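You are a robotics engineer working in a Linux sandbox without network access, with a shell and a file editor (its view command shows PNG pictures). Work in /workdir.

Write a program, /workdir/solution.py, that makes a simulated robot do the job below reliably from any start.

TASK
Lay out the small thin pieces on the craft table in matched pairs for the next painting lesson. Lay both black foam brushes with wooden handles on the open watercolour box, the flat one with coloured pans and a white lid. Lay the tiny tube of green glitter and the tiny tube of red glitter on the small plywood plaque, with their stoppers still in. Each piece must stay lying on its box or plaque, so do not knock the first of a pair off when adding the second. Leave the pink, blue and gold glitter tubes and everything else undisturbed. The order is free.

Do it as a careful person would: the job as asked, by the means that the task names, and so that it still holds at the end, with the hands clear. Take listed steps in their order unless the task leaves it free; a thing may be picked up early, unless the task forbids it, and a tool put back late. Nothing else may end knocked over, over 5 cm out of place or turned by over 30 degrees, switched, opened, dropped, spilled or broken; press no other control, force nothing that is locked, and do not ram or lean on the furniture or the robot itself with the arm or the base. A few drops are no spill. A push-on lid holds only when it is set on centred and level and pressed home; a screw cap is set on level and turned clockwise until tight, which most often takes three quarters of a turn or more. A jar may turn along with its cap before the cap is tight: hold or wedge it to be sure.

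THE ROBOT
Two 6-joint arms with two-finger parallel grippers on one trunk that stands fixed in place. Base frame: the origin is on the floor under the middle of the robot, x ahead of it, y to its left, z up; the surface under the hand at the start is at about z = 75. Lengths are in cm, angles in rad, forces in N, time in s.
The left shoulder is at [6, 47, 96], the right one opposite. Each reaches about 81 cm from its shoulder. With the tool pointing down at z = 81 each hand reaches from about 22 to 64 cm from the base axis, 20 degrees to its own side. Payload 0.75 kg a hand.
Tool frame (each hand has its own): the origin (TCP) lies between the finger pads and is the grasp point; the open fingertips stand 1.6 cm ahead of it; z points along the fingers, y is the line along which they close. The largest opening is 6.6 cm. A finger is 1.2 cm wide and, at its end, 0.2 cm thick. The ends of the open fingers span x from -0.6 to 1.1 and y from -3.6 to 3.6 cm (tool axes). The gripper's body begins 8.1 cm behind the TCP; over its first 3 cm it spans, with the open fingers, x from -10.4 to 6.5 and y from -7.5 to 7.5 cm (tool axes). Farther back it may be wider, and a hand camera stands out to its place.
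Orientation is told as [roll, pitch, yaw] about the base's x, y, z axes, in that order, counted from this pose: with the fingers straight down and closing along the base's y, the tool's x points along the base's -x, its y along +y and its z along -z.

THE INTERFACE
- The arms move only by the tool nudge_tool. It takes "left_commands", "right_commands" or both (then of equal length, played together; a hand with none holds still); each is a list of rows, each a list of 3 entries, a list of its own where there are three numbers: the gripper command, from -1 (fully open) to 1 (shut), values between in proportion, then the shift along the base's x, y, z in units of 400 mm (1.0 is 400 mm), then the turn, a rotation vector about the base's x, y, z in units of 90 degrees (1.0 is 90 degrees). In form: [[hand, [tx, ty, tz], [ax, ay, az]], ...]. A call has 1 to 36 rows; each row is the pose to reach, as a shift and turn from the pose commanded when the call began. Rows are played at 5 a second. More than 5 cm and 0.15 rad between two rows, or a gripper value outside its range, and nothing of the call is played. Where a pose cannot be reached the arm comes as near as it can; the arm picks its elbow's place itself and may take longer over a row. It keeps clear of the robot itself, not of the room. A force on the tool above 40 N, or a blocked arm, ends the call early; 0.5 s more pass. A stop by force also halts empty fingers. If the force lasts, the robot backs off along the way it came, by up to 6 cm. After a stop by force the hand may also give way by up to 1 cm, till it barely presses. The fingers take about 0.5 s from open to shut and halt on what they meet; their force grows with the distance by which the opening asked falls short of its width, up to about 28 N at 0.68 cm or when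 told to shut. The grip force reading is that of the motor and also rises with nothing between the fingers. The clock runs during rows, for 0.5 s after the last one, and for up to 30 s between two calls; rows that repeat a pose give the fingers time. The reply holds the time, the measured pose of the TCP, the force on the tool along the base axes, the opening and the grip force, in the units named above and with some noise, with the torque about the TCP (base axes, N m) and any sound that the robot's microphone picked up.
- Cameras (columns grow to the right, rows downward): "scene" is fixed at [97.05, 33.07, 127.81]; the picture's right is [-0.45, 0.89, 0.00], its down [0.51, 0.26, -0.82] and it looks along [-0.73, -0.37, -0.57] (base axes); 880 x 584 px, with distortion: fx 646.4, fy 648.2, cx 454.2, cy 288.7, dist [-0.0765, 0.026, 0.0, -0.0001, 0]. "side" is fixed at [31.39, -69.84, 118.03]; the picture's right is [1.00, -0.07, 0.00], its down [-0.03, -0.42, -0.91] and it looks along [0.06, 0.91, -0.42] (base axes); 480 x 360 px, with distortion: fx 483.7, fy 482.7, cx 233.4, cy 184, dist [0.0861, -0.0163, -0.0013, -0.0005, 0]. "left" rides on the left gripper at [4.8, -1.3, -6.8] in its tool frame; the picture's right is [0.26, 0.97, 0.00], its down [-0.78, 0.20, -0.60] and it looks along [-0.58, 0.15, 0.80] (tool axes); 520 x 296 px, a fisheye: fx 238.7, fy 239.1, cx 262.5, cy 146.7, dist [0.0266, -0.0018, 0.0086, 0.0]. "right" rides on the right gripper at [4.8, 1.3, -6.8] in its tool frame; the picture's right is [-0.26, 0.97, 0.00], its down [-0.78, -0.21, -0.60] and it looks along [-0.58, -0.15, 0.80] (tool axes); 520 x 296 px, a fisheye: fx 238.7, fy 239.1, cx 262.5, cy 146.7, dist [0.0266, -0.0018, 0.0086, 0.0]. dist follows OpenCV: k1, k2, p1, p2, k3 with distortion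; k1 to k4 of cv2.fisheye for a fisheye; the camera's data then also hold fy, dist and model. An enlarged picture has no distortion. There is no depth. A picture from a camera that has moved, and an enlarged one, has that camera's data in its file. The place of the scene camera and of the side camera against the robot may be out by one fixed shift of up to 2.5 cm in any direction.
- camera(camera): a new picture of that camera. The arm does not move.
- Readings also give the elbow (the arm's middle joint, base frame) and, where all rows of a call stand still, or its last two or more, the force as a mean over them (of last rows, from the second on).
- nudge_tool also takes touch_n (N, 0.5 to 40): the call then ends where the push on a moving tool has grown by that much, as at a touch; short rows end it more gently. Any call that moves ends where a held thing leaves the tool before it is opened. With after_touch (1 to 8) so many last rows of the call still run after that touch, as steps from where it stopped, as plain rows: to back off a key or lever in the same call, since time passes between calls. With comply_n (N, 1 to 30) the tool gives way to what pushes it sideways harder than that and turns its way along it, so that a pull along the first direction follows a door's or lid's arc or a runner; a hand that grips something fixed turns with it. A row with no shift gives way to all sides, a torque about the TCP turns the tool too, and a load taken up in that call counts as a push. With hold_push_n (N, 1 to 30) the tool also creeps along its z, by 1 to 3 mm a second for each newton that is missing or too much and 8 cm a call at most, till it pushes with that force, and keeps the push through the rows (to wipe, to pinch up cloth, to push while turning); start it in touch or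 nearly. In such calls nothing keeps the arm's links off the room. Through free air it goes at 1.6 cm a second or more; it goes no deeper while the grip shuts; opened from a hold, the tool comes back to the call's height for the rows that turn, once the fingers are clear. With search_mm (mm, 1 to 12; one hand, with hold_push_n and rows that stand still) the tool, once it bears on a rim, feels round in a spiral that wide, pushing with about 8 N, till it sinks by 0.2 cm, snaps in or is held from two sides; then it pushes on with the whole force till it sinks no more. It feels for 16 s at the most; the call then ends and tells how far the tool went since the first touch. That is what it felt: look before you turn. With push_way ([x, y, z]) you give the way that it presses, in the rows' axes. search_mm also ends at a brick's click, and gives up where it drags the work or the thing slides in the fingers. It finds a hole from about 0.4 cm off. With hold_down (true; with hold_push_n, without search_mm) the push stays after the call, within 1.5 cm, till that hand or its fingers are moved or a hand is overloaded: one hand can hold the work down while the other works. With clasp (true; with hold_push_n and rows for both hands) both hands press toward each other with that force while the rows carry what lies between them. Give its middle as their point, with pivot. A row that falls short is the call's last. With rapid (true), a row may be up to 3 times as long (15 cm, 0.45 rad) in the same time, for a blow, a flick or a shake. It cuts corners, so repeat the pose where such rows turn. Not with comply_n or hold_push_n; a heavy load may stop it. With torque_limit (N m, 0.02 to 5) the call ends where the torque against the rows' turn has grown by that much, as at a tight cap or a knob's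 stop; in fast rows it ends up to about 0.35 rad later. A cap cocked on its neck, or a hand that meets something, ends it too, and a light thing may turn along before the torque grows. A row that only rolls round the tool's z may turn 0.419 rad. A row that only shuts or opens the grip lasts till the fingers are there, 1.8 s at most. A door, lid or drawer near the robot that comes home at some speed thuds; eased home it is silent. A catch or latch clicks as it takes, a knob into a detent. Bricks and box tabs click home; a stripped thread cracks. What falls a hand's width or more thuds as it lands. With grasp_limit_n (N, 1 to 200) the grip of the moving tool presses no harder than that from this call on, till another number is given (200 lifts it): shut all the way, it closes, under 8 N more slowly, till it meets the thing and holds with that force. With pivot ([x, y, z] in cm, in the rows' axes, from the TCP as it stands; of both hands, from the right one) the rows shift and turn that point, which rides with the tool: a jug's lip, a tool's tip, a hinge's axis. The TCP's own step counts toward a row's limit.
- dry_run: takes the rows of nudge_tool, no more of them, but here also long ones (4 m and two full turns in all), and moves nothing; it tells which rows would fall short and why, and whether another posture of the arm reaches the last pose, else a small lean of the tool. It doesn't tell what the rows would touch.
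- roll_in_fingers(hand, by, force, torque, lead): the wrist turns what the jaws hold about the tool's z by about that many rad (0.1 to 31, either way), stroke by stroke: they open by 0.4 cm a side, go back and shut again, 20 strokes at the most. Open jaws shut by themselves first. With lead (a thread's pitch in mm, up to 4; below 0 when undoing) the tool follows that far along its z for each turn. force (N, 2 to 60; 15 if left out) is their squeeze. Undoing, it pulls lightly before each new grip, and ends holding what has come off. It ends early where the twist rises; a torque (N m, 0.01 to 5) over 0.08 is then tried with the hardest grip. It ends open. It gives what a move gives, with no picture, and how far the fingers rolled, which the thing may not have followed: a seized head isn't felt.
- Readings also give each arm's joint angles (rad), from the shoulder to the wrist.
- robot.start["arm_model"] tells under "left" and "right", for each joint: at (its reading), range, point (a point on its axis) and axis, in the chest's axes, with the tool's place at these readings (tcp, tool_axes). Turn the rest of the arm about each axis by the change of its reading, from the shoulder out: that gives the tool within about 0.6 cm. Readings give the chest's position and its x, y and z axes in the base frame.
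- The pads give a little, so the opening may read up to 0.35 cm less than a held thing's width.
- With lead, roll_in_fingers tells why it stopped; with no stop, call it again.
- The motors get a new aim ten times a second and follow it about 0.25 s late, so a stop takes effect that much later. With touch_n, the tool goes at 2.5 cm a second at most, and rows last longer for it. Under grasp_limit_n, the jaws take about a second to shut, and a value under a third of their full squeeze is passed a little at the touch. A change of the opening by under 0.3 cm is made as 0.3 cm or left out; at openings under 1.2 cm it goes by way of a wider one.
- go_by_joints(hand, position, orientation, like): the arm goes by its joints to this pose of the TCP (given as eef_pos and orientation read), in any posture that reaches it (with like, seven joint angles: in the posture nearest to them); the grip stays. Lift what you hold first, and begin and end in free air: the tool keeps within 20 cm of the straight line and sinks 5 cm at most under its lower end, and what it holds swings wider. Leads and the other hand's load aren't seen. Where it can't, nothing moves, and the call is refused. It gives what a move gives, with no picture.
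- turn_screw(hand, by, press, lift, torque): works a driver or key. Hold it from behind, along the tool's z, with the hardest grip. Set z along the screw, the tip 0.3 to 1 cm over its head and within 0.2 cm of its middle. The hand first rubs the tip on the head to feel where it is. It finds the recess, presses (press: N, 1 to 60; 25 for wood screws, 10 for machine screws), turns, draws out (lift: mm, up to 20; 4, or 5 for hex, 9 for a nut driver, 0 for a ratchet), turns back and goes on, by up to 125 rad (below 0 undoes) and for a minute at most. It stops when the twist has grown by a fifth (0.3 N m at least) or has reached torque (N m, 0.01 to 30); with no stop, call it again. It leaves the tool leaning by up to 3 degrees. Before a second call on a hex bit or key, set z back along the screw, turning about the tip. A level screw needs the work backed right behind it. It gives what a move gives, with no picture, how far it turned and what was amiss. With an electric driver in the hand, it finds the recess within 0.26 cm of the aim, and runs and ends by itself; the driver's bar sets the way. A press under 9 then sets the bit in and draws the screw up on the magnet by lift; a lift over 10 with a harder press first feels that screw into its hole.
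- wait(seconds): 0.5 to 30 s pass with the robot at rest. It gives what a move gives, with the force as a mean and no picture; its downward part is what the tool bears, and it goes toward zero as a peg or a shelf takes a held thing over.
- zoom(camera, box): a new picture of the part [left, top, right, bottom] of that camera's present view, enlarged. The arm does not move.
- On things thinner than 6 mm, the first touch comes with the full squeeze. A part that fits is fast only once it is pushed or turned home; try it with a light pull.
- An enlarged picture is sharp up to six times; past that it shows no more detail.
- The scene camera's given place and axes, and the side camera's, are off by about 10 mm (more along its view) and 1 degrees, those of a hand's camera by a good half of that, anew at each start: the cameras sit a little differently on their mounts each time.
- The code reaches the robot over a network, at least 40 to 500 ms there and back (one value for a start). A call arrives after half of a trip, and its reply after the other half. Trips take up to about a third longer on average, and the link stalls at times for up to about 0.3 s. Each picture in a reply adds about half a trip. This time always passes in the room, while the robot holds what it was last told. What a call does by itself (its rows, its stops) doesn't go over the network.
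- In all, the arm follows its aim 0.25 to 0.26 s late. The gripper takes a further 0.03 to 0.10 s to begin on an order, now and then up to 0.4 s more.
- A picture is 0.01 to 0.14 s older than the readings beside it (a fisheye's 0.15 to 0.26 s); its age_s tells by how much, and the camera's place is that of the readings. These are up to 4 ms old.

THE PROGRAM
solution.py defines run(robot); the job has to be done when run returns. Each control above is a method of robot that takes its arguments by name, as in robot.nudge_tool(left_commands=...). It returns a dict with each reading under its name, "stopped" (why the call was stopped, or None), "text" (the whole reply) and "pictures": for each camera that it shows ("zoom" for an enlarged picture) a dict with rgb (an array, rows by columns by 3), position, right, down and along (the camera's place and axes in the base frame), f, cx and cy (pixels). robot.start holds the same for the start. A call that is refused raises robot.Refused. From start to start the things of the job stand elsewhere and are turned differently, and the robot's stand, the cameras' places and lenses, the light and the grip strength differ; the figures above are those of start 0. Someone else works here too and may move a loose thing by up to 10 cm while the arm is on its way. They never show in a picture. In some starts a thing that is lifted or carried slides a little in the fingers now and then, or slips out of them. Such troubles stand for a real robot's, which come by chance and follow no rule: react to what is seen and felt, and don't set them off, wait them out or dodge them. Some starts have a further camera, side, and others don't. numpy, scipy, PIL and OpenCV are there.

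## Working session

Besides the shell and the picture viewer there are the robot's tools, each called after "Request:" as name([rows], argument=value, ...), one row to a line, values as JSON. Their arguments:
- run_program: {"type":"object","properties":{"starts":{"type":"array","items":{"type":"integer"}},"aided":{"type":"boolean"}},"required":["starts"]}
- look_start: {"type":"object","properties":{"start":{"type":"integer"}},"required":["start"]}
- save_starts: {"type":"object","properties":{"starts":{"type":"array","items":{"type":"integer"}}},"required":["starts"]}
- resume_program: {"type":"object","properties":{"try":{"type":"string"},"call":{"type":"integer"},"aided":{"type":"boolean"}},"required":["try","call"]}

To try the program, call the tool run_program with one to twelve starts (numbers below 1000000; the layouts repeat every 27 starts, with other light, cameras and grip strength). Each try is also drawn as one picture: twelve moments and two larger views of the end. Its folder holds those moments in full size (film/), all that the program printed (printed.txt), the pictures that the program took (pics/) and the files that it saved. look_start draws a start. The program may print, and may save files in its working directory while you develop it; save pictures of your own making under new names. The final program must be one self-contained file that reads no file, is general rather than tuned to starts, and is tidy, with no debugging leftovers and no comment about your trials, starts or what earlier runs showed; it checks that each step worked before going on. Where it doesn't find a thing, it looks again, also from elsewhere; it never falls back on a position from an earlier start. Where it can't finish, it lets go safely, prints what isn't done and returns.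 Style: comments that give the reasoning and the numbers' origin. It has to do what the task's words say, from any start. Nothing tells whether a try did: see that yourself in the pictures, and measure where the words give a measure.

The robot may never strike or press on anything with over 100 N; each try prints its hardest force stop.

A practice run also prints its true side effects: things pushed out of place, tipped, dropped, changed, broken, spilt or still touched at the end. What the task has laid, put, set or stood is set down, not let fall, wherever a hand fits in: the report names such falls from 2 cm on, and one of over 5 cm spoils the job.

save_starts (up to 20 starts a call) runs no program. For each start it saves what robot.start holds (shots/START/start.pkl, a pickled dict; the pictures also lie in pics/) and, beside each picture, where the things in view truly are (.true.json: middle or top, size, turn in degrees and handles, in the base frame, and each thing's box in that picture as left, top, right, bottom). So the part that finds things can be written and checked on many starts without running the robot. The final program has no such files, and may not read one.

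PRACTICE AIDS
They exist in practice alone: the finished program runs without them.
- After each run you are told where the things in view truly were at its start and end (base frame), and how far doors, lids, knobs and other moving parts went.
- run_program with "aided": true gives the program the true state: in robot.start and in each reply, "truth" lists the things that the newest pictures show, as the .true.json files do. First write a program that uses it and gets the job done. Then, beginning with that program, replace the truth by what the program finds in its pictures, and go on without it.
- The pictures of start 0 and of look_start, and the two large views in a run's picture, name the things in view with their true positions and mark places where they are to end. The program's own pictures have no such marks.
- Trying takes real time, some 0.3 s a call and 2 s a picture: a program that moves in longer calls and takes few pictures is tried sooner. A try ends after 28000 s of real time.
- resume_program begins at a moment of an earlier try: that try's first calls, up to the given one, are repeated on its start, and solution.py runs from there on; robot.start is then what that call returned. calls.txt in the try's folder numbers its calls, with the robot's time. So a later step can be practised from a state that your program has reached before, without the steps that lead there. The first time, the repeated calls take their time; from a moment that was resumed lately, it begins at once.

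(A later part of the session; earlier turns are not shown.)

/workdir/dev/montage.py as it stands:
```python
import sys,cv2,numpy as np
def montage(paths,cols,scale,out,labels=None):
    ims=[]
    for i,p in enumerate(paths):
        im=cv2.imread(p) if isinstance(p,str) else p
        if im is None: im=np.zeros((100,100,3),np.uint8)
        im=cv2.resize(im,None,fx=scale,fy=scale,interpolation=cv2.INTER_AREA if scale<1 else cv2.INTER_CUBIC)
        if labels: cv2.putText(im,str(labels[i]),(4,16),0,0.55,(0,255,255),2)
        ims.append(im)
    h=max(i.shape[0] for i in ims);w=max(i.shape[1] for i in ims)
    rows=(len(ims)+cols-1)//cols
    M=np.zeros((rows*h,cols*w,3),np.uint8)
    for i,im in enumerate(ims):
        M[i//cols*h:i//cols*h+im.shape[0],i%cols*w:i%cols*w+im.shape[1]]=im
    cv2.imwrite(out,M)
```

```bash
cd /workdir/dev && sed -n 295,325p p2.py >/dev/null; grep -n "def blur" -A 22 p2.py; cat p3.py
```

```text
45:def blur(image, size):
46-    """Smooths a top view on the SEARCH_STEP grid over about `size` cm."""
47-    return cv2.GaussianBlur(image, (0, 0), size / SEARCH_STEP / 2.5)
48-
49-
50-def patches(image, size):
51-    """What is left of a top view without the areas that are more than `size` cm wide."""
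52-    square = np.ones((int(size / SEARCH_STEP),) * 2, np.uint8)
53-    return cv2.morphologyEx(image.astype(np.float32), cv2.MORPH_TOPHAT, square)
54-
55-
56-SEARCH_STEP = 0.25
57-# The ranges of light, red and yellow (see View.tones) in which 98 % of a material's pixels fall,
58-# in the light as well as in the hand's shadow. PLAIN is the cloth or the plywood.
59-CLOTH = np.array([[-1.2, 1.0], [-0.15, 0.17], [-0.25, 0.3]])
60-PLAIN = np.array([[-1.2, 1.0], [-0.15, 0.3], [-0.25, 0.6]])
61-PLYWOOD = np.array([[-1.2, 0.3], [0.05, 0.35], [0.2, 0.7]])
62-HANDLE = np.array([[-1.2, 0.4], [-0.05, 0.22], [0.02, 0.4]])
63-FOAM = np.array([[-4.0, -0.75], [-0.05, 0.16], [-0.2, 0.16]])
64-RED_GLITTER = np.array([[-1.25, 0.0], [0.3, 1.15], [0.05, 0.6]])
65-GREEN_GLITTER = np.array([[-1.25, 0.0], [-0.7, -0.12], [-0.13, 0.33]])
66-
67-
# ---------------------------------------------------------------------------------------------
# Arms
# ---------------------------------------------------------------------------------------------

def hand_axes(poses):
    """Tool axes of hand poses (tip x, y, z, yaw, roll, pitch).

    A held piece lies along the yaw. It stays level under any roll while the pitch is kept.
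    """
    return Rot.from_euler('ZXY', np.asarray(poses)[..., 3:]).as_matrix() @ DOWN


class Arm:
    """One arm: its kinematics, its camera, and moves that make up for its joints' friction."""
    # Half of each joint's dead band in rad, measured by moving to and fro in small steps. The
    # shoulder's is worth a centimetre of height.
    DEAD_BAND = np.array([0.0025, 0.021, 0.0076, 0.0027, 0.0034, 0.0039])

    def __init__(self, robot, side):
        self.robot, self.side = robot, side
        self.sign = 1 if side == 'left' else -1
        model = robot.start['arm_model'][side]
        points = np.array(model['point']) + robot.start['chest position']
        tcp = np.array(model['tcp']) + robot.start['chest position']
        self.shoulder = points[1]
        self.links = np.linalg.norm(np.diff([points[1], points[3], points[5], tcp], axis=0), axis=1)
        self.error = np.zeros(6)   # true pose against read pose, as in View
        self.lead = np.zeros(6)    # by how much each joint's aim has to lead it, friction aside
        self.way = np.zeros(6)     # the way in which each joint last turned
        self.grip = -1.0
        self.park = np.array([34, 32 * self.sign, TABLE + 17, 0, 0, 0.0])
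        self.note(robot.start)
        # At rest the shoulder and the elbow hang below their aims by about their dead bands.
        self.aim = self.tool_at(self.joints(self.tcp, self.axes) - [0, 0.0185, 0.0065, 0, 0, 0])
        view = View(robot.start['pictures'][side])
        self.camera_axes = self.axes.T @ view.read_axes
        self.told_camera = self.axes.T @ (view.read_place - self.tcp) - TIP
        self.camera = self.told_camera

    def note(self, reply):
        self.tcp = np.array(reply[self.side + '_eef_pos'], float)
        self.axes = Rot.from_euler('xyz', reply[self.side + '_orientation']).as_matrix() @ DOWN
        self.width = reply[self.side + '_width']
        self.force = reply[self.side + '_contact_force']

    def joints(self, tcp, axes):
        """Waist, upper arm from the vertical, elbow and the three wrist angles for tool poses."""
        upper, fore, hand = self.links
        wrist = tcp - hand * axes[..., 2] - self.shoulder
        span = np.minimum(np.linalg.norm(wrist, axis=-1), upper + fore - 1e-3)
        waist = np.arctan2(wrist[..., 1], wrist[..., 0])
        lift = (np.arctan2(np.hypot(wrist[..., 0], wrist[..., 1]), wrist[..., 2])
                - np.arccos((upper ** 2 + span ** 2 - fore ** 2) / (2 * upper * span)))
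        elbow = np.arccos((span ** 2 - upper ** 2 - fore ** 2) / (2 * upper * fore))
        forearm = Rot.from_euler('ZY', np.stack([waist, lift + elbow], -1))
        turns = (forearm.inv() * Rot.from_matrix(axes)).as_euler('ZYZ')
        return np.concatenate([np.stack([waist, lift, elbow], -1), turns], -1)

    def tool_at(self, q):
        """The tool pose for joint angles as `joints` gives them."""
        upper = Rot.from_euler('ZY', q[:2])
        fore = Rot.from_euler('ZY', [q[0], q[1] + q[2]])
        hand = fore * Rot.from_euler('ZYZ', q[3:])
        reach = sum(turn.apply([0, 0, link]) for turn, link in zip((upper, fore, hand), self.links))
        return self.shoulder + reach, hand.as_matrix()

    def joints_for(self, poses):
        """The joint readings at which the hand truly has these poses."""
        poses = np.asarray(poses, float)
        axes = Rot.from_rotvec(-self.error[3:]).as_matrix() @ hand_axes(poses)
        return self.joints(poses[..., :3] - self.error[:3] - axes @ TIP, axes)

    @property
    def pose(self):
        """The hand's true pose, as well as it is known."""
        axes = Rot.from_rotvec(self.error[3:]).as_matrix() @ self.axes
        tip = self.tcp + self.axes @ TIP + self.error[:3]
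        return np.concatenate([tip, Rot.from_matrix(axes @ DOWN).as_euler('ZXY')])

    @property
    def holding(self):
        """Whether the shut fingers have a piece between them: a handle reads 0.8, a tube 1.1."""
        return self.grip > 0.9 and 0.55 < self.width < 1.5

    def line(self, start, goal, step):
        """Poses along a straight move, turning the way that keeps the wrist off its end stop."""
        ends = self.joints_for([start, goal])
        turn = wrap(goal[3] - start[3])
        wrist_turn = (ends[1, 0] - ends[0, 0]) - (ends[1, 5] - ends[0, 5])
        turn += 2 * np.pi * np.round((wrist_turn - turn) / (2 * np.pi))
        change = np.array(goal, float) - start
        change[3] = turn
        count = int(max(np.linalg.norm(change[:3]) / step, np.linalg.norm(change[3:]) / 0.09)) + 1
        return start + np.linspace(0, 1, count + 1)[1:, None] * change

    def rows(self, aims):
        tcp, axes = self.aim
        return [[self.grip, ((p - tcp) / 40).tolist(),
                 (Rot.from_matrix(r @ axes.T).as_rotvec() / (np.pi / 2)).tolist()] for p, r in aims]

    def send(self, aims, **options):
        """Plays the aims; tells whether the robot went through with them."""
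        try:
            reply = self.robot.nudge_tool(**{self.side + '_commands': self.rows(aims)}, **options)
        except self.robot.Refused:
            return False
        self.note(reply)
        self.aim = aims[-1]
        if reply['stopped']:
            # After a stop the robot aims at where it stands.
            self.aim, self.way = (self.tcp, self.axes), np.zeros(6)
        return not reply['stopped']

    @staticmethod
    def sag(q):
        """What the aims must add to carry the arm's weight; fitted to where it comes to rest."""
        upper, fore = np.sin(q[1]), np.sin(q[1] + q[2])
        return np.array([0, -0.0185 * upper - 0.0154 * fore, -0.0067 * fore, 0, 0.003, 0])

    def follow(self, poses):
        """Moves through the poses. Each joint's aim is put ahead of it by its dead band."""
        first = last = self.joints(self.tcp, self.axes)
        aims = [self.joints(*self.aim)]
        for q in self.joints_for(poses):
            turning = abs(q - last) > 0.0025
            self.way = np.where(turning, np.sign(q - last), self.way)
            last = np.where(turning, q, last)
            aim = q + self.sag(q) + self.lead + self.way * self.DEAD_BAND
            # A step is divided to keep within the limits for one row (5 cm, 0.15 rad).
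            (p0, r0), (p1, r1) = self.tool_at(aims[-1]), self.tool_at(aim)
            turn = Rot.from_matrix(r1 @ r0.T).magnitude()
            count = int(max(np.linalg.norm(p1 - p0) / 4, turn / 0.125))
            aims.extend(np.linspace(aims[-1], aim, count + 2)[1:])
        # The last aim is given twice, so that the arm comes to rest.
        aims = [self.tool_at(aim) for aim in aims[1:] + aims[-1:]]
        for row in range(0, len(aims), 34):
            if not self.send(aims[row:row + 34]):
                return False
        # Part of what a moved joint still lacks is added to its later aims.
        missing = q - self.joints(self.tcp, self.axes)
        self.lead += np.where(abs(q - first) > 0.0025, 0.4 * np.clip(missing, -0.01, 0.01), 0)
        return True

    def go(self, *goals, step=2.0):
        """Moves in straight lines through the goals; tells whether it got to the last."""
        poses = [self.pose]
        for goal in goals:
            poses.extend(self.line(poses[-1], goal, step))
        # Two shorter steps at the end keep the soft joints from overshooting.
        poses[-1:-1] = [poses[-1] + part * (poses[-2] - poses[-1]) for part in (0.4, 0.12)]
        return self.follow(poses[1:]) and np.linalg.norm(self.pose[:3] - poses[-1][:3]) < 1.5

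    def go_home(self):
        """Parks the hand to the side, clear of the work."""
        for _ in range(3):
            if self.go(self.park, step=3):
                return

    def open_to(self, width, rows=2, **options):
        self.grip = float(np.clip(1 - 2 * width / FULL_OPENING, -1, 1))
        return self.send([self.aim] * rows, **options)

    def picture(self):
        """The hand camera's view, from under the camera to well beyond the fingers."""
        height, width = self.robot.start['pictures'][self.side]['rgb'].shape[:2]
        box = [round(0.115 * width), 0, round(0.885 * width), height // 2]
        view = View(self.robot.zoom(camera=self.side, box=box)['pictures']['zoom'])
        self.mount(view)
        return view

    def mount(self, view):
        """Puts a view's camera where it sits on this hand, and masks the fingers in it."""
        axes = view.read_axes @ self.camera_axes.T
        if not hasattr(view, 'tip'):
            view.tip = view.read_place - axes @ self.told_camera
        view.pivot = view.tip
        view.read_place = view.tip + axes @ self.camera
        view.correct(self.error)
        view.hidden[:] = 0
        # A finger flares by 0.3 cm per cm to both sides and by 0.48 outward, as its pictures show.
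        x, y, up = grid([-1, 1], [0, 1], [0, 6.0]).T
        out = self.width / 2 - 0.1 + y * (0.35 + 0.48 * up)
        for side in (-1, 1):
            corners = np.column_stack([x * (0.6 + 0.3 * up), side * out, 0.05 - up])
            outline = cv2.convexHull(self.in_picture(view, corners, self.camera).astype(np.int32))
            cv2.fillConvexPoly(view.hidden, outline, 1)

    def in_picture(self, view, points, camera):
        local = (points - camera) @ self.camera_axes
        return view.f * local[..., :2] / np.maximum(local[..., 2:], 0.3) + view.centre

    def find_mount(self, views):
        """Finds the camera's place on the hand from the open fingertips' outline in its views."""
        # Only the fingers are dark in all of the views.
        grey = np.max([v.rgb.mean(2) / np.percentile(v.rgb, 75) for v in views], 0)
        grey = np.clip(grey, 0.15, 0.7).astype(np.float32)
        points, ways, cores = [], [], []
        for side in (-1, 1):
            y = side * FULL_OPENING / 2
            edges = [([0.5, y, 0], [-1.0, 0, 0]),                          # the end edge
                     ([0.5, y + 0.2 * side, 0], [0.55, 1.15 * side, -2.5]),  # and both flanks
                     ([-0.5, y, 0], [-0.75, 0.2 * side, -2.5])]
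            for corner, way in np.array(edges):
                for part in np.linspace(0.12, 0.88, 8):
                    points.append(corner + part * way)
                    ways.append(way)
                    cores.append([0, y + 0.2 * side, -1.1])
        points, ways, cores = np.array(points), np.array(ways), np.array(cores)
        # From coarse to fine: the place from which the outline has the most contrast across it.
        for reach, count, pixels in ((2.4, 17, 5), (0.4, 7, 2.5), (0.15, 7, 1.5), (0.06, 7, 1.5)):
            cameras = (self.camera + grid(*[np.linspace(-reach, reach, count)] * 3))[:, None]
            at = self.in_picture(views[0], points, cameras)
            along = self.in_picture(views[0], points + 0.01 * ways, cameras) - at
            out = along[..., ::-1] * [1, -1]
            out *= np.sum(out * (at - self.in_picture(views[0], cores, cameras)), -1, keepdims=True)
            out *= pixels / np.linalg.norm(out, axis=-1, keepdims=True)
            contrast = np.mean([sample(grey, at + k * out) - sample(grey, at - k * out)
                                for k in (0.4, 1.0)], axis=(0, 2))
            self.camera = cameras[contrast.argmax(), 0]
        for view in views:
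            self.mount(view)
```

```bash
cd /workdir/dev && sed -n 1,330p p4.py
```

```text
# ---------------------------------------------------------------------------------------------
# Planning
# ---------------------------------------------------------------------------------------------

OPENING = 2.8  # the fingers' gap on the way down to a piece
NARROW = 2.0   # the least that will do: a tube, and twice the hand's sideways error on each side
# A piece may pivot in the fingers. At 25 degrees a brush's end hangs 2.7 cm low, and it must still
# clear its mate (1.2 cm). More height than that would only make a slip worse.
LIFT = 4.0
CARRY = TABLE + 0.7 + LIFT
# The hand's outermost corners from the tip, in tool axes: the fingers' bulge, the camera, the
# fingers' rail and the motor's housing.
HAND = np.vstack([grid([-2.8, 2.8], [-4, 4], [-6.5]), grid([5.5], [-2.8, 2.8], [-7.5]),
                  grid([-3, 3], [-7.5, 7.5], [-9.7]), grid([6.1, -7, -10.8], [-3, 3], [-9.8])])

Plan = namedtuple('Plan', 'cost arm piece grasp spot')


def poses_on(own, pose):
    """Poses (u, v, direction) of a thing's own frame in the base frame."""
    return np.column_stack([placed(own, pose), own[:, 2] + pose[2]])


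def raised(poses, by):
    return poses + np.array([0, 0, by, 0, 0, 0])


def backed(pose, by):
    """The pose drawn back along the fingers till it is so much higher; they then hide nothing."""
    along = hand_axes(pose)[:, 2]
    return pose + np.append(by * along / along[2], [0, 0, 0])


def at_height(pose, z):
    return raised(pose, max(z - pose[2], 0))


def grasp_table(piece):
    """The ways to hold a piece: hand's yaw against it, roll, pitch, where along it, how deep."""
    grasps = grid([0, np.pi], np.radians([0, -10, 10]), np.radians(range(-40, 41, 8)), piece.GRIPS)
    roll, pitch = grasps[:, 1], grasps[:, 2]
    depth = (piece.HEIGHT - tip_height(roll, pitch, OPENING)) / (np.cos(roll) * np.cos(pitch))
    return np.column_stack([grasps, depth])


def tip_height(roll, pitch, opening):
    """The tip's height at which the lowest corner of a fingertip (1 x 0.2 cm) is just free."""
    return 0.12 + 0.5 * abs(np.sin(pitch)) + (opening / 2 + 0.2) * abs(np.sin(roll))


def hand_pose(spots, grasps, rolls, rest):
    """Hand poses that hold a piece `rest` above its spots (x, y, yaw, ground), row by row."""
    x, y, yaw, ground = spots.T[:4]
    turn, _, pitch, along, depth = grasps.T
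    poses = np.array([x + along * np.cos(yaw), y + along * np.sin(yaw), ground + rest,
                      wrap(yaw + turn), rolls, pitch]).T
    poses[..., :3] += depth[..., None] * hand_axes(poses)[..., 2]
    return poses


def pick_pose(piece, spots, grasps):
    return hand_pose(spots, grasps, grasps[..., 1], piece.HEIGHT)


def place_pose(piece, spots, grasps, rolls):
    """The pose for letting go: the piece is its GAP off the ground, and the fingers can open."""
    rest = piece.HEIGHT + piece.GAP + piece.WING * abs(np.sin(rolls - grasps[..., 1]))
    poses = hand_pose(spots, grasps, rolls, rest)
    lowest = spots[..., 3] + tip_height(rolls, poses[..., 5], NARROW)
    poses[..., 2] = np.maximum(poses[..., 2], lowest)
    return poses


def strain(arm, poses, slack=0.0):
    """How unwelcome hand poses are for an arm; infinite where they are ruled out.

    Here and in all other costs, 1 is about as bad as a hand that leans by 20 degrees.
    """
    q = arm.joints_for(raised(poses, 2))
    upper, fore, _ = arm.links
    span = np.sqrt(upper ** 2 + fore ** 2 + 2 * upper * fore * np.cos(q[:, 2]))
    body = poses[:, None, :3] + HAND @ hand_axes(poses).transpose(0, 2, 1)
    x, height = body[..., 0], body[..., 2] - TABLE
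    # The robot's base plate reaches to x = 17.5 and 8 cm above the table; a margin is added.
    in_plate = np.minimum(18.5 - x, 9.5 - height).max(1)
    # Things up to 12 cm tall stand at the back of the table, beyond the box and the plaque.
    beyond = np.hypot(x, body[..., 1]) - np.maximum(np.hypot(poses[:, :1], poses[:, 1:2]) + 2, 54)
    in_clutter = np.minimum(beyond, 14 - height).max(1)
    # Near full stretch (60.6 cm) friction reads as tens of newtons; a straight wrist flips over.
    bend, twist = q[:, 4], abs(q[:, 5])
    cost = (excess(span, 53) / 2) ** 2 + (shortfall(bend, 0.6) / 0.2) ** 2 + 3 * excess(twist, 2.3)
    cost += 0.6 * excess(in_clutter, 0) ** 2 + excess(in_plate, -1.5) ** 2
    cost += shortfall(height.min(1), 5) ** 2
    # By how much each limit is passed; the factors make centimetres and radians comparable.
    over = [span - 57.6, 10 * (0.3 - bend), 10 * (twist - 2.8), 10 * (abs(q[:, 3]) - 2.0),
            2 * in_plate, 2 * (2.5 - height.min(1))]
    return np.where(np.max(over, 0) > slack, np.inf, cost)


def cheapest(cost, count):
    """The indices of the lowest finite costs, in order."""
    order = np.argsort(cost, axis=None)[:count]
    return zip(*np.unravel_index(order[np.isfinite(cost.flat[order])], cost.shape))


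def passable(arm, *poses):
    """Whether the arm can go through these poses in straight lines.

    The slack allows for a grip that comes out a little beside its plan.
    """
    path = np.vstack([poses[0]] + [arm.line(a, b, 2.0) for a, b in zip(poses, poses[1:])])
    smooth = abs(np.diff(arm.joints_for(path), axis=0)).max() < 0.5
    return smooth and np.isfinite(strain(arm, path, slack=1.2)).all()


def carry_route(start, goal):
    """Up, away from the base plate so that the hand has room to turn, and over to the goal."""
    route = [at_height(start, CARRY), raised(goal, LIFT)]
    if start[0] < 30:
        route.insert(1, np.concatenate([[32], route[0][1:]]))
    return route


# ---------------------------------------------------------------------------------------------
# The job
# ---------------------------------------------------------------------------------------------

class Job:
    # Where each hand stops to look (x, distance from the middle): first, and if more is needed.
    TOURS = ((31, 8), (47, 12)), ((46, 24), (41, 2), (32, 18))

    def __init__(self, robot):
        self.robot = robot
        self.arms = [Arm(robot, 'left'), Arm(robot, 'right')]
        self.cloth = Cloth()
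        box, plaque = self.supports = Box('watercolour box'), Plaque('plaque')
        self.pieces = [Tube('red glitter tube', plaque, RED_GLITTER),
                       Tube('green glitter tube', plaque, GREEN_GLITTER),
                       Brush('first foam brush', box), Brush('second foam brush', box)]
        for i, piece in enumerate(self.pieces):
            piece.mate, piece.under = self.pieces[i ^ 1], self.supports
        self.scene_error = np.zeros(6)
        self.views = []   # those of the last survey
        self.failed = []  # arm and hand pose of each move that did not work

    # ----- Looking -----

    def scene(self):
        """The fixed camera's view of the part of the table that the arms can reach."""
        whole = View(self.robot.start['pictures']['scene'])
        height, width = whole.rgb.shape[:2]
        corners = whole.project(grid([16, 68], [-38, 38], [TABLE]))
        box = np.clip([corners.min(0), corners.max(0)], 0, [width, height]).astype(int)
        view = View(self.robot.zoom(camera='scene', box=box.ravel().tolist())['pictures']['zoom'])
        view.correct(self.scene_error)
        return view

    def look(self, arm):
        """A hand camera's view; it also brings the hand's true pose up to date."""
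        view = arm.picture()
        if self.cloth.register(view):
            arm.error = view.error
        return view

    def tour(self, arm, stops, look):
        """Views from the parking place and from stops over the arm's half of the table."""
        arm.open_to(FULL_OPENING)
        views = [look(arm)]
        for x, y in stops:
            arm.go([x, arm.sign * y, arm.park[2], 0, 0, 0], step=3)
            views.append(look(arm))
        arm.go_home()
        return views

    def calibrate(self):
        """Finds where the cameras and the fingertips truly are; gives the views that it took."""
        for arm in self.arms:
            arm.go_home()
        scene, tours = self.scene(), [[], []]
        for stops in self.TOURS:
            for arm, views in zip(self.arms, tours):
                views += self.tour(arm, stops, Arm.picture)
                arm.find_mount(views)
            if self.cloth.adjust(scene, tours):
                break
        self.scene_error = scene.error
        for arm, views in zip(self.arms, tours):
            arm.error = np.mean([view.error for view in views], 0)
        return [scene] + tours[0] + tours[1]

    def accept(self, thing, sights, enough):
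        """Takes the best sight that is good enough and is not of a thing's twin."""
        for score, pose in best_first(sights):
            if score > enough and not thing.is_other(pose):
                thing.pose = pose
                return True
        return False

    def confirm(self, thing, views):
        """Whether a view shows the thing clearly near its last pose, which is then corrected."""
        return thing.pose is not None and self.accept(
            thing, [refine(thing, view, thing.pose) for view in views], thing.CLEAR)

    def find(self, thing, views):
        """Looks for the thing all over the table."""
        return self.accept(thing, search(thing, views), thing.CLEAR)

    def survey(self, views):
        """Brings all poses up to date, looking again from elsewhere while something is missing."""
        things = [*self.supports, *self.pieces]
        for stops in (*self.TOURS, None):
            self.views = views
            last = {thing: thing.pose for thing in things}
            for group in (self.supports, self.pieces):
                for thing in group:
                    if thing in things and not self.confirm(thing, views):
                        thing.pose = None
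                for thing in group:
                    if thing.pose is None and len(views) > 2:
                        self.find(thing, views)
            things = [thing for thing in things if thing.pose is None]
            if not things or stops is None:
                return
            for thing in things:
                thing.pose = last[thing]
            views = views + [view for arm in self.arms for view in self.tour(arm, stops, self.look)]

    # ----- Choosing -----

    def room(self, piece, spots):
        """The free space left between the other pieces and this one."""
        room = np.full(len(spots), np.inf)
        for other in self.pieces:
            if other is not piece and other.pose is not None:
                room = np.minimum(room, piece.gap(spots[:, :3], *other.discs()))
        return room

    def finger_room(self, piece, points):
        """The widest opening that the piece's neighbours leave to fingers at these points."""
        free = np.full(len(points), np.inf)
        for other in self.pieces:
            if other is not piece and other.pose is not None:
                centres, radii = other.discs()
                free = np.minimum(free, (cdist(points, centres) - radii).min(1))
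        for support in self.supports:
            if support.pose is not None:
                outside = -support.inside(points)
                free = np.minimum(free, np.where(outside > 0, outside, np.inf))
        return 2 * (free - 0.8)  # a finger is 0.8 cm thick at the height of a neighbour's top

    def slots(self, piece):
        """Spots (x, y, yaw, height, cost) for the piece on its support, beside its mate."""
        support, mate = piece.support, piece.mate
        spots, cost = poses_on(support.SLOTS, support.pose), support.SLOTS[:, 3]
        if mate.done:
            beside = grid([0, -1.3, 1.3], [-support.SPACING, support.SPACING], [0])
            spots = np.vstack([spots, poses_on(beside, mate.pose)])
            askew = np.sin(spots[:, 2] - mate.pose[2])
            cost = np.append(cost + 1, 0.4 * abs(beside[:, 0])) + 10 * askew ** 2
        spots, cost = np.vstack([spots, spots + [0, 0, np.pi]]), np.tile(cost, 2)
        room = self.room(piece, spots)
        # The ends have to stay within the edge, and the middle by the piece's thickness.
        ends = support.inside(placed(piece.ENDS, spots)).min(1)
        rim = np.minimum(support.inside(spots[:, :2]) - 1.2, ends)
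        cost = cost + support.cost(spots[:, :2])
        cost += 3 * shortfall(room, 1.5) ** 2 + 20 * shortfall(rim, 0.4) ** 2
        cost[(room < 0.3) | (rim < 0)] = np.inf
        spots = np.column_stack([spots, support.top(spots[:, :2]), cost])
        if not mate.done:
            # The spot beside it has to be reached as well, and the harder one is best taken first.
            grasps = grasp_table(piece)
            later = np.array([self.place_cost(arm, piece, spots, grasps) for arm in self.arms])
            later = (later + (grasps[:, 2:3] / 0.35) ** 2).min((0, 2, 3))
            spots[:, 4] += 1.2 * np.minimum(later[np.arange(len(spots)) ^ 1], 60)
        return spots

    def free_spots(self, piece):
        """Spots on the bare cloth between the arms, where one can leave a piece for the other."""
        spots = grid([31, 34, 37, 40], np.arange(-12, 13, 3), np.radians(range(0, 360, 30)))
        room = self.room(piece, spots)
        points = placed(piece.DISCS, spots)
        for support in self.supports:
            if support.pose is not None:
                room = np.minimum(room, -support.inside(points).max(1) - 1.4)
        points = np.concatenate([points, np.full_like(points[..., :1], TABLE)], -1)
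        bare = np.max([within(sample(view.tones, view.project(points), np.nan), CLOTH)
                       for view in self.views], 0)
        cost = (abs(spots[:, 0] - 33) + abs(spots[:, 1])) / 4 + shortfall(room, 3) ** 2
        cost[(room < 1.5) | (bare < 0.97)] = np.inf
        spots = np.column_stack([spots, np.full(len(spots), TABLE), cost])
        return spots[np.argsort(cost)[:40]]

    def effort(self, arm, poses):
        """The strain of hand poses, and more for those like one that has failed."""
        cost = strain(arm, poses)
        for tried_by, pose in self.failed:
            near = np.linalg.norm(poses[:, :2] - pose[:2], axis=1) < 4
            alike = np.exp(-np.sum((wrap(poses[:, 3:] - pose[3:]) / 0.2) ** 2, 1))
            cost += 3 * (tried_by is arm) * near * alike
        return cost

    def pick_cost(self, arm, piece, source, grasps):
        """The cost of each grasp. An upright hand at the piece's middle is the surest."""
        poses = pick_pose(piece, np.tile(source, (len(grasps), 1)), grasps)
        cramped = shortfall(self.finger_room(piece, poses[:, :2]), OPENING)
        offset = np.sum((grasps[:, 1:4] / [0.08, 0.35, 1.5]) ** 2, 1)
        return self.effort(arm, poses) + offset + 2 * cramped

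    def place_cost(self, arm, piece, spots, grasps):
        """The cost of each spot, grasp and roll."""
        shape = len(spots), len(grasps), len(piece.ROLLS)
        i, j, k = np.indices(shape).reshape(3, -1)
        spots, grasps, rolls = spots[i], grasps[j], piece.ROLLS[k]
        cost = spots[:, 4] + 4 * (rolls / piece.ROLLS.max()) ** 2
        cost[abs(rolls - grasps[:, 1]) * piece.WING > 0.6] = np.inf  # it would land on its edge
        rows = np.isfinite(cost)
        if rows.any():
            poses = place_pose(piece, spots[rows], grasps[rows], rolls[rows])
            cost[rows] += self.effort(arm, poses)
        return cost.reshape(shape)

    def best(self, piece, source, spots):
        """The cheapest plan to take a piece from the source to one of the spots."""
        grasps = grasp_table(piece)
        cost = np.array([self.pick_cost(arm, piece, source, grasps)[:, None]
                         + self.place_cost(arm, piece, spots, grasps) for arm in self.arms])
        for a, s, g, r in cheapest(cost, 150):
            arm = self.arms[a]
```

```bash
cd /workdir/dev && sed -n 331,800p p4.py; cat tail.py; cat final.sh build.sh sum.sh
```

```text
            pick = pick_pose(piece, source, grasps[g])
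            place = place_pose(piece, spots[s], grasps[g], piece.ROLLS[r])
            route = [backed(pick, 8), pick, *carry_route(pick, place), backed(place, 8)]
            if passable(arm, arm.park, *route, arm.park):
                return Plan(cost[a, s, g, r], arm, piece, grasps[g], spots[s])
        return Plan(np.inf, None, piece, None, None)

    def plan(self, piece):
        """Straight to the support, or to a free spot if only the other arm does well there."""
        slots = self.slots(piece)
        direct = self.best(piece, piece.spot, slots)
        if direct.cost > 8:
            first = self.best(piece, piece.spot, self.free_spots(piece))
            if first.arm:
                second = self.best(piece, first.spot[:4], slots)
                cost = first.cost + second.cost + 6  # a second grip is a risk of its own
                if second.arm is not first.arm and cost < direct.cost:
                    return first._replace(cost=cost)
        return direct

    def next_plan(self):
        """The tubes go first: they can roll, and every later survey shows whether they stayed."""
        for pair in (self.pieces[:2], self.pieces[2:]):
            plans = [self.plan(piece) for piece in pair if not piece.done
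                     and piece.pose is not None and piece.support.pose is not None]
            plan = min(plans, key=lambda plan: plan.cost, default=None)
            if plan and plan.arm:
                return plan
        return None

    def aim(self, plan, grasp, spots):
        """The best of the spots for the piece as it is held, with the hand's pose for it."""
        arm, piece = plan.arm, plan.piece
        cost = self.place_cost(arm, piece, spots, grasp[None])[:, 0]
        # The planned spot is kept to unless another is much better.
        change = np.linalg.norm(spots[:, :2] - plan.spot[:2], axis=1)
        change += 3 * abs(wrap(spots[:, 2] - plan.spot[2]))
        for s, r in cheapest(cost + np.minimum(change, 4)[:, None], 60):
            place = place_pose(piece, spots[s], grasp, piece.ROLLS[r])
            if passable(arm, arm.pose, *carry_route(arm.pose, place), backed(place, 8), arm.park):
                return spots[s], place
        return None, None

    # ----- Moving -----

    def reach(self, arm, *goals, step=2.0):
        """Moves the hand, and notes a goal that it could not get to."""
        if arm.go(*goals, step=step):
            return True
        self.failed.append((arm, goals[-1]))
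        return False

    def settle(self, arm, pose):
        """The last centimetre, slowly, and again until the camera shows the hand at its height."""
        for _ in range(3):
            if not self.reach(arm, pose, step=0.4):
                return False
            self.look(arm)
            if abs(arm.pose[2] - pose[2]) < 0.12:
                break
        return True

    def fetch(self, plan):
        """Takes the piece; gives the grasp as it came out, or None."""
        arm, piece, grasp = plan.arm, plan.piece, plan.grasp.copy()
        arm.open_to(OPENING)
        # Each look on the way down shows that the piece is still there, and where more exactly.
        for height, step in ((8, 3), (3.5, 1.5), (1.5, 0.8)):
            if not self.reach(arm, backed(pick_pose(piece, piece.spot, grasp), height), step=step):
                return None
            view = self.look(arm)
            sight = refine(piece, view, piece.pose, rough=height > 5)
            if not self.accept(piece, [sight], piece.FAINT):
                return None
        pick = pick_pose(piece, piece.spot, grasp)
        room = self.finger_room(piece, pick[None, :2])[0]
        if room < OPENING:
            arm.open_to(max(room, NARROW))
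        if not self.settle(arm, pick):
            return None
        arm.open_to(0, grasp_limit_n=12)  # ample for a few grams, and easy on a thin tube
        if not arm.holding:
            self.failed.append((arm, pick))
            return None
        grasp[3] += (arm.pose - pick)[:2] @ heading(piece.pose[2]) - piece.middle(view)
        grasp[4] -= arm.pose[2] - pick[2]
        grasp[1:3] = arm.pose[4:]
        return grasp

    def carry(self, plan, grasp, spots):
        """Carries the piece to above the best of the spots; gives that spot and the place pose."""
        arm = plan.arm
        spot, place = self.aim(plan, grasp, spots)
        if place is None:
            self.failed.append((arm, arm.pose))
        elif self.reach(arm, *carry_route(arm.pose, place)) and arm.holding:
            return spot, place
        return None, None

    def deliver(self, plan, grasp):
        """Brings the piece to above its support, as the cameras show it on arrival."""
        arm, piece, support = plan.arm, plan.piece, plan.piece.support
        source, unmoved = arm.pose, False
        for _ in range(4):
            spot, place = self.carry(plan, grasp, self.slots(piece))
            if place is None:
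                break
            views = [self.look(arm), self.scene()]
            if unmoved or in_place(support, views):
                return spot, place
            # The support has been moved, or the hand hides it: draw back and look.
            if not self.reach(arm, at_height(source, CARRY), raised(source, 7)):
                break
            self.views = views + [self.look(arm), self.scene()]
            before = support.pose
            if not (self.confirm(support, self.views[2:]) or self.find(support, self.views)):
                break
            unmoved = np.linalg.norm(support.pose[:2] - before[:2]) < 1
            if not (self.confirm(piece.mate, self.views[2:]) or self.find(piece.mate, self.views)):
                break
        return None, None

    def lay(self, plan, grasp):
        """Lowers the held piece onto its support, or else onto a free spot or where it was."""
        arm, piece = plan.arm, plan.piece
        source = np.append(piece.spot, 0)
        spot, place = self.deliver(plan, grasp) if plan.spot[3] > TABLE else (None, None)
        if place is None and arm.holding:
            spot, place = self.carry(plan, grasp, self.free_spots(piece))
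        if place is None and arm.holding:
            spot, place = self.carry(plan, grasp, source[None])
        if place is not None and self.reach(arm, raised(place, 1.0), step=0.7):
            self.look(arm)
            self.settle(arm, place)
            piece.pose = spot[:3]

    def let_go(self, arm):
        """Opens the fingers just enough to miss the neighbour, and draws them out."""
        if arm.holding:
            # After a mishap the piece may still be in the air; it is let go at a tip height of 0.9.
            pose = arm.pose
            drop = pose[2] - self.pieces[0].ground(pose[:2]) - 0.9
            if drop > 0.8:
                arm.go(raised(pose, -drop), step=0.5)
        if arm.grip > 0.9:
            # The piece first comes to rest in a narrow gap, which keeps a tube from rolling off.
            for width in arm.width + np.array([0.45, 0.9]):
                arm.open_to(width, rows=3)
        pose = arm.pose
        if pose[2] < TABLE + 7:
            arm.go(backed(pose, 1.5), step=0.5)
            arm.go(backed(pose, TABLE + 9 - pose[2]))

    def move(self, plan):
        """Carries out a plan, and looks where everything lies afterwards."""
        grasp = self.fetch(plan)
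        if grasp is not None:
            self.lay(plan, grasp)
        self.let_go(plan.arm)
        close = self.look(plan.arm)
        plan.arm.go_home()
        self.survey([close, self.scene()])
        if plan.piece.done:
            plan.piece.inspect(close)

    def work(self):
        self.survey(self.calibrate())
        # Four moves do the job; the rest are for handing over and for putting mishaps right.
        for _ in range(16):
            plan = self.next_plan()
            if plan is None:
                return
            self.move(plan)

    def report(self):
        faults = [f'the {thing.name} was not found' for thing in (*self.supports, *self.pieces)
                  if thing.pose is None]
        faults += [f'the {piece.name} is not on the {piece.support.name}' for piece in self.pieces
                   if piece.pose is not None and not piece.done]
        faults += [f'the {piece.name} shows no stopper' for piece in self.pieces if not piece.whole]
        print('Not done: ' + '; '.join(faults) + '.' if faults else
              'Both brushes lie on the watercolour box and both tubes on the plaque.')


def run(robot):
    job = Job(robot)
    try:
        job.work()
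    except Exception as error:  # whatever it was, the hands have to end empty and clear
        print(f'Stopped early: {error!r}')
        for arm in job.arms:
            job.let_go(arm)
            arm.go_home()
    job.report()


import pickle,time
np.set_printoptions(precision=2,suppress=True,linewidth=220)
FAULTS=['drop']*4
say=print; LOGF=[]
def print(*a):
    if not LOGF: LOGF.append(open('log.txt','w'))
    say(*a,file=LOGF[0],flush=True)
class Spy:
    def __init__(s,r): s.r=r; s.start=r.start; s.Refused=r.Refused; s.truth=r.start.get('truth') or []; s.n=0; s.t=0; s.last=None
    def __getattr__(s,name):
        def f(**kw):
            rep=getattr(s.r,name)(**kw); s.n+=1; s.t=rep.get('time',s.t)
            if rep.get('pictures'): s.truth=rep.get('truth') or []
            if rep.get('stopped'): print('STOP',s.n,rep['stopped'])
            if 'sound' in rep.get('text',''): print('SOUND',s.n,[l for l in rep['text'].split('\n') if 'sound' in l])
            return rep
        return f
def true_poses(T,thing):
    name={'Box':'paint box','Plaque':'plywood plaque','Tube':'glitter tube','Brush':'foam brush'}[type(thing).__name__]
    out=[]
    for t in T:
        if t['name']!=name: continue
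        yaw=np.radians(t['yaw'])
        if name=='glitter tube':
            d=[np.array(u['centre'])-t['centre'] for u in T if u['name']=='stopper']; d=[x for x in d if 2.1<np.linalg.norm(x)<2.5]
            yaw=np.arctan2(d[0][1],d[0][0]) if d else yaw+np.pi/2
        out.append((np.array([*t['centre'][:2],yaw]),t))
    return out
class Dev(Job):
    def __init__(s,robot):
        super().__init__(robot); s.SAVE=[]; s.tag='cal'; s.lays=0; s.rng=np.random.default_rng(int(robot.start['left_eef_pos'][0]*1000)); k=[1,3,5,7]; s.faults=dict(zip(k,FAULTS)); print(s.faults)
        for a in s.arms:
            def go(*g,a=a,f=a.go,**kw):
                ok=f(*g,**kw); e=a.pose-g[-1]; e[3]=wrap(e[3]); print('   go',a.side[0],ok,np.array(g[-1][:3]),'err',e[:3],np.degrees(e[3:]),'F',round(np.linalg.norm(a.force)),'w',a.width); return ok
            def picture(a=a,f=a.picture):
                v=f(); s.keep(v,a); return v
            a.go=go; a.picture=picture
    def flush(s,keep=8):
        for i,v in enumerate(s.SAVE[:len(s.SAVE)-keep]):
            if isinstance(v,View):
                d={k:x for k,x in v.__dict__.items() if k in 'f centre read_axes read_place pivot error place axes truth n tag side hand width reg tip'.split()}
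                d['png']=cv2.imencode('.png',v.rgb)[1]; d['hid']=cv2.imencode('.png',v.hidden)[1]; s.SAVE[i]=d
    def keep(s,v,a=None):
        v.truth=s.robot.truth; v.n=s.robot.n; v.tag=s.tag; v.side=a.side if a else 'scene'; s.flush(); s.SAVE.append(v)
    def tour(s,arm,stops,look): return super().tour(arm,stops,(lambda a:a.picture()) if look is Arm.picture else look)
    def scene(s): v=super().scene(); s.keep(v); return v
    def look(s,arm):
        v=super().look(arm); v.hand=arm.pose; v.width=arm.width; v.reg=s.cloth.dbg
        msg=''
        if s.tag in('fetch','lay','retire'):
            P=arm.pose; A=hand_axes(P); c=true_poses(v.truth,s.cur)
            if c:
                p,t=min(c,key=lambda c:np.linalg.norm(c[0][:2]-P[:2])); msg=f"piece in hand {(np.array(t['centre'])-P[:3])@A} z {t['centre'][2]} dyaw {np.degrees(wrap(2*(p[2]-P[3]))/2):.0f} tilt {t['tilt']}"
        print('   look',v.n,[int(x) for x in s.cloth.dbg[:2]],round(float(s.cloth.dbg[2]),2),v.error[:3],np.degrees(v.error[3:]),msg); return v
    def calibrate(s):
        r=super().calibrate(); print('cal',s.cloth.dbg,s.scene_error,[a.camera-a.told_camera for a in s.arms]); return r
    def accept(s,thing,sights,enough):
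        old=thing.pose; r=super().accept(thing,sights,enough); msg=''
        c=true_poses(s.robot.truth,thing)
        if r and c:
            p=min(c,key=lambda c:np.linalg.norm(c[0][:2]-thing.pose[:2]))[0]; e=thing.pose-p
            if isinstance(thing,Tube): e[:2]+=.37*heading(p[2])
            msg=f'vs truth {e[:2]} {np.degrees(wrap(2*e[2])/2):.0f}'
        print('     see',thing.name[:6],'OK' if r else 'NO',np.array([x.score for x in best_first(sights)[:4]]),thing.pose,msg); return r
    def survey(s,*a,**k):
        s.tag='survey'; r=super().survey(*a,**k); print('survey',s.robot.n,s.robot.t,[(t.name[:6],None if t.pose is None else t.pose) for t in [*s.supports,*s.pieces]],[bool(p.done) for p in s.pieces]); return r
    def fetch(s,plan):
        s.tag='fetch'; s.cur=plan.piece; print('PLAN',plan.piece.name,plan.arm.side,round(plan.cost,1),plan.grasp,plan.spot); g=super().fetch(plan); print('grasp',g,plan.arm.width); return g
    def aim(s,*a):
        r=super().aim(*a); print('   aim',*r); return r
    def lay(s,*a):
        s.tag='lay'; s.lays+=1; f=s.faults.get(s.lays); p=a[0].piece; arm=a[0].arm
        if f=='move':
            d=s.rng.uniform(4,9)*heading(s.rng.uniform(1.6,4.7)); print('FAULT move',d)
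            for t in [p.support]+[p.mate]*bool(p.mate.done): t.pose=t.pose+[*d,0]
        if f=='drop':
            print('FAULT drop'); P=arm.pose; f=s.rng.uniform(.55,.95); pl=s.aim(a[0],a[1],s.slots(p))[1]; R=[P]+carry_route(P,pl); L=arm.line(R[-2],R[-1],.3); g=L[int(f*len(L))]; arm.go(*R[1:-1],g); arm.open_to(2.5); arm.go(raised(g,1)); arm.open_to(0)
        r=super().lay(*a); print('laid',s.robot.n); return r
    def let_go(s,*a):
        s.tag='retire'; return super().let_go(*a)
def run(robot):
    LOGF.clear(); robot=Spy(robot); j=Dev(robot)
    try: j.work()
    finally:
        j.report()
        say('END',[int(bool(p.done)) for p in j.pieces],[int(p.whole) for p in j.pieces])
        print('END',[(p.name,bool(p.done)) for p in j.pieces])
        import resource; print('MEM',resource.getrusage(resource.RUSAGE_SELF).ru_maxrss//1024)
        j.flush(0); pickle.dump(j.SAVE,open('views.pkl','wb'))
cd /workdir/dev; cat p0.py p1.py <(echo) p2.py <(echo; echo) p3.py p4.py | grep -v 'self.dbg' > ../solution.py; python -c "exec(open('../solution.py').read())"
cd /workdir/dev; cat p0.py p1.py <(echo) p2.py <(echo; echo) p3.py p4.py ${1:-tail.py} > ../solution.py; python -c "exec(open('../solution.py').read())"
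cd /workdir/runs; for r in $1*; do echo == $r; grep -E "^PLAN|NO |STOP|SOUND|False [[]|END|aim None|FAULT|grasp None" $r/log.txt | cut -c1-110 | awk '/NO /{printf "%s ", $2; next} /^PLAN/{printf "\n%s %s %s %s: ",$2,$5,$6,($0~/ 75\.  /?"RELAY":""); next} {printf "<%s> ",$0}' | tr -s ' '; echo; done
```

```bash
cd /workdir/dev && bash sum.sh 018; ls ../runs/018_start163; cat ev.py; cat data.py
```

```text
== 018_start163

green right 5.7 : <FAULT drop> green green 
red right 6.0 : 
green right 7.0 : <FAULT drop> green green 
first left 0.6 : 
second left 1.2 : <FAULT drop> second second <END [('red glitter tube', True), ('green glitter tube', True), ('first foam brush', True), ('second foam brush> 
== 018_start167

green right 5.3 : <FAULT drop> green green 
red right 4.7 : 
green right 1.8 : <FAULT drop> green green 
second left 6.2 : 
first left 4.1 : <FAULT drop> first first <END [('red glitter tube', True), ('green glitter tube', True), ('first foam brush', True), ('second foam brush> 
== 018_start170

green right 3.9 : <FAULT drop> green green 
red right 5.0 : 
green right 7.7 : <FAULT drop> green green 
green right 1.5 : 
second left 1.2 : <FAULT drop> second second 
second left 2.1 : 
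first left 4.7 : <FAULT drop> first first first first <END [('red glitter tube', True), ('green glitter tube', True), ('first foam brush', True), ('second foam brush> 
== 018_start175

red right 1.7 : <FAULT drop> red red 
red right 1.6 : 
green right 1.7 : <FAULT drop> green green 
green right 1.5 : 
first left 1.4 : <FAULT drop> first first 
second left 4.8 : <END [('red glitter tube', True), ('green glitter tube', True), ('first foam brush', True), ('second foam brush> 
== 018_start178

green right 8.7 : <FAULT drop> green green 
red right 8.9 : 
green right 3.2 : <FAULT drop> green green 
green right 3.2 : 
first left 1.2 : <FAULT drop> first first 
second left 1.0 : <END [('red glitter tube', True), ('green glitter tube', True), ('first foam brush', True), ('second foam brush> 
== 018_start182

red right 2.9 : <FAULT drop> red second red 
red right 2.9 : second 
green right 1.7 : <FAULT drop> green second green 
green right 3.0 : second 
first left 3.8 : <FAULT drop> first second first 
second left 7.7 : 
first left 15.3 : < go l False [46.82 11.73 75.54] err [ 0.32 -0.57 1.37] [-0.37 -1.7 0.59] F 21 w 2.01> <grasp None 2.01> 
first left 15.4 : < go l False [47.65 11.04 75.54] err [ 0.34 -0.6 1.39] [-0.23 1.34 -0.59] F 30 w 2.1> <grasp None 2.1> 
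first left 18.5 : <grasp None 2.01> 
first left 17.8 : <grasp None 1.68> 
first left 23.4 : <FAULT drop> first first 
first left 10.8 : <END [('red glitter tube', True), ('green glitter tube', True), ('first foam brush', True), ('second foam brush> 
calls.txt
film
film.png
log.txt
pics
printed.txt
solution.py
views.pkl
from data import *
def ev(run):
    V=pickle.load(open(f'/workdir/runs/{run}/views.pkl','rb')); TH=things(); msg=[]
    for i,v in enumerate(V):
        if v['tag']=='retire' and v['side']!='scene' and V[i-1]['tag']=='lay' and 'hand' in V[i-1]:
            a=V[i-1]; h=a['hand']
            for th in (TH[2],TH[4]):
                c=[x for x in true_poses(a['truth'],th) if np.linalg.norm(x[0][:2]-h[:2])<(1.5 if th is TH[2] else 3.2) and abs(np.sin(x[0][2]-h[3]))<.4]
                c=sorted(c,key=lambda x:np.linalg.norm(x[0][:2]-h[:2]))[:1]
                if not c or (a['width']>1)!=(th is TH[2]): continue
                p,t=c[0]; after=true_poses(v['truth'],th)
                if not after: msg.append('?'); continue
                q,u=min(after,key=lambda x:np.linalg.norm(x[0][:2]-p[:2]))
                sup=TH[1] if th is TH[2] else TH[0]; s=true_poses(v['truth'],sup)
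                m=''
                if s:
                    sup.pose=s[0][0]; m=f"in {sup.inside(q[:2]):.1f}/{sup.inside(placed(th.ENDS,q)).min():.1f}"
                st=''
                if th is TH[2]:
                    d=[np.linalg.norm(np.array(x['centre'])-u['centre']) for x in v['truth'] if x['name']=='stopper']; st=' st' + (f'{min(d):.1f}' if d else '?')
                msg.append(f"{th.name[0]} fall {t['centre'][2]-u['centre'][2]:.1f} moved {np.linalg.norm(q[:2]-p[:2]):.1f} {m}{st}")
    print(run,' | '.join(msg))
for r in runs(*sys.argv[1:]): ev(r)
import sys,pickle,glob,time; sys.path.insert(0,'/workdir/dev')
exec(''.join(open(f'/workdir/dev/p{i}.py').read() for i in (1,2,3,4)))
np.set_printoptions(precision=2,suppress=True,linewidth=220)
_t=open('/workdir/dev/tail.py').read(); exec(_t[_t.index('def true_poses'):_t.index('class Dev')])
def load(run):
    out=[]
    for d in pickle.load(open(f'/workdir/runs/{run}/views.pkl','rb')):
        v=View.__new__(View); v.__dict__.update(d); v.rgb=cv2.imdecode(d['png'],1); v.hidden=cv2.imdecode(d['hid'],0); v.run=run; del v.png; out.append(v)
    return out
def runs(*pats): return sorted(p.split('/')[-2] for pat in pats for p in glob.glob(f'/workdir/runs/{pat}/views.pkl'))
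from montage import montage
def things():
    b,p=Box('box'),Plaque('plaque')
    return [b,p,Tube('red',p,RED_GLITTER),Tube('green',p,GREEN_GLITTER),Brush('brush',b)]
def truths(V):
    """per view: name -> list of (pose, z); carries things out of view over from earlier views"""
    TH=things(); last={}; out=[]
    T0=[v for v in V if v.side=='scene'][0].truth
    for T in [T0]+[v.truth for v in V[:6]]+[v.truth for v in V]:
        cur={}
        for th in (TH[0],TH[1],TH[4]): cur[th.name]=[(p,t['centre'][2]) for p,t in true_poses(T,th)]
        tb=[(p+[*(-.37*heading(p[2])),0],t['centre'][2]) for p,t in true_poses(T,TH[2]) if not(p[0]>55 and p[1]>0 and t['centre'][2]<76.1)]
        if len(tb)==2 and 'red' not in last: tb.sort(key=lambda c:c[0][1]); cur['red']=tb[:1]; cur['green']=tb[1:]
        elif 'red' in last and tb:
            d=lambda c,n:np.sqrt(np.linalg.norm(c[0][:2]-last[n][0][0][:2]))
            if len(tb)==2:
                if d(tb[0],'red')+d(tb[1],'green')>d(tb[1],'red')+d(tb[0],'green'): tb=tb[::-1]
                cur['red']=tb[:1]; cur['green']=tb[1:]
            else:
                n=min(('red','green'),key=lambda n:d(tb[0],n))
                if d(tb[0],n)<1: cur[n]=tb
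        last={**last,**{k:x for k,x in cur.items() if x and (k!='brush' or len(x)==2)}}; out.append(dict(last))
    return out[7:]
```

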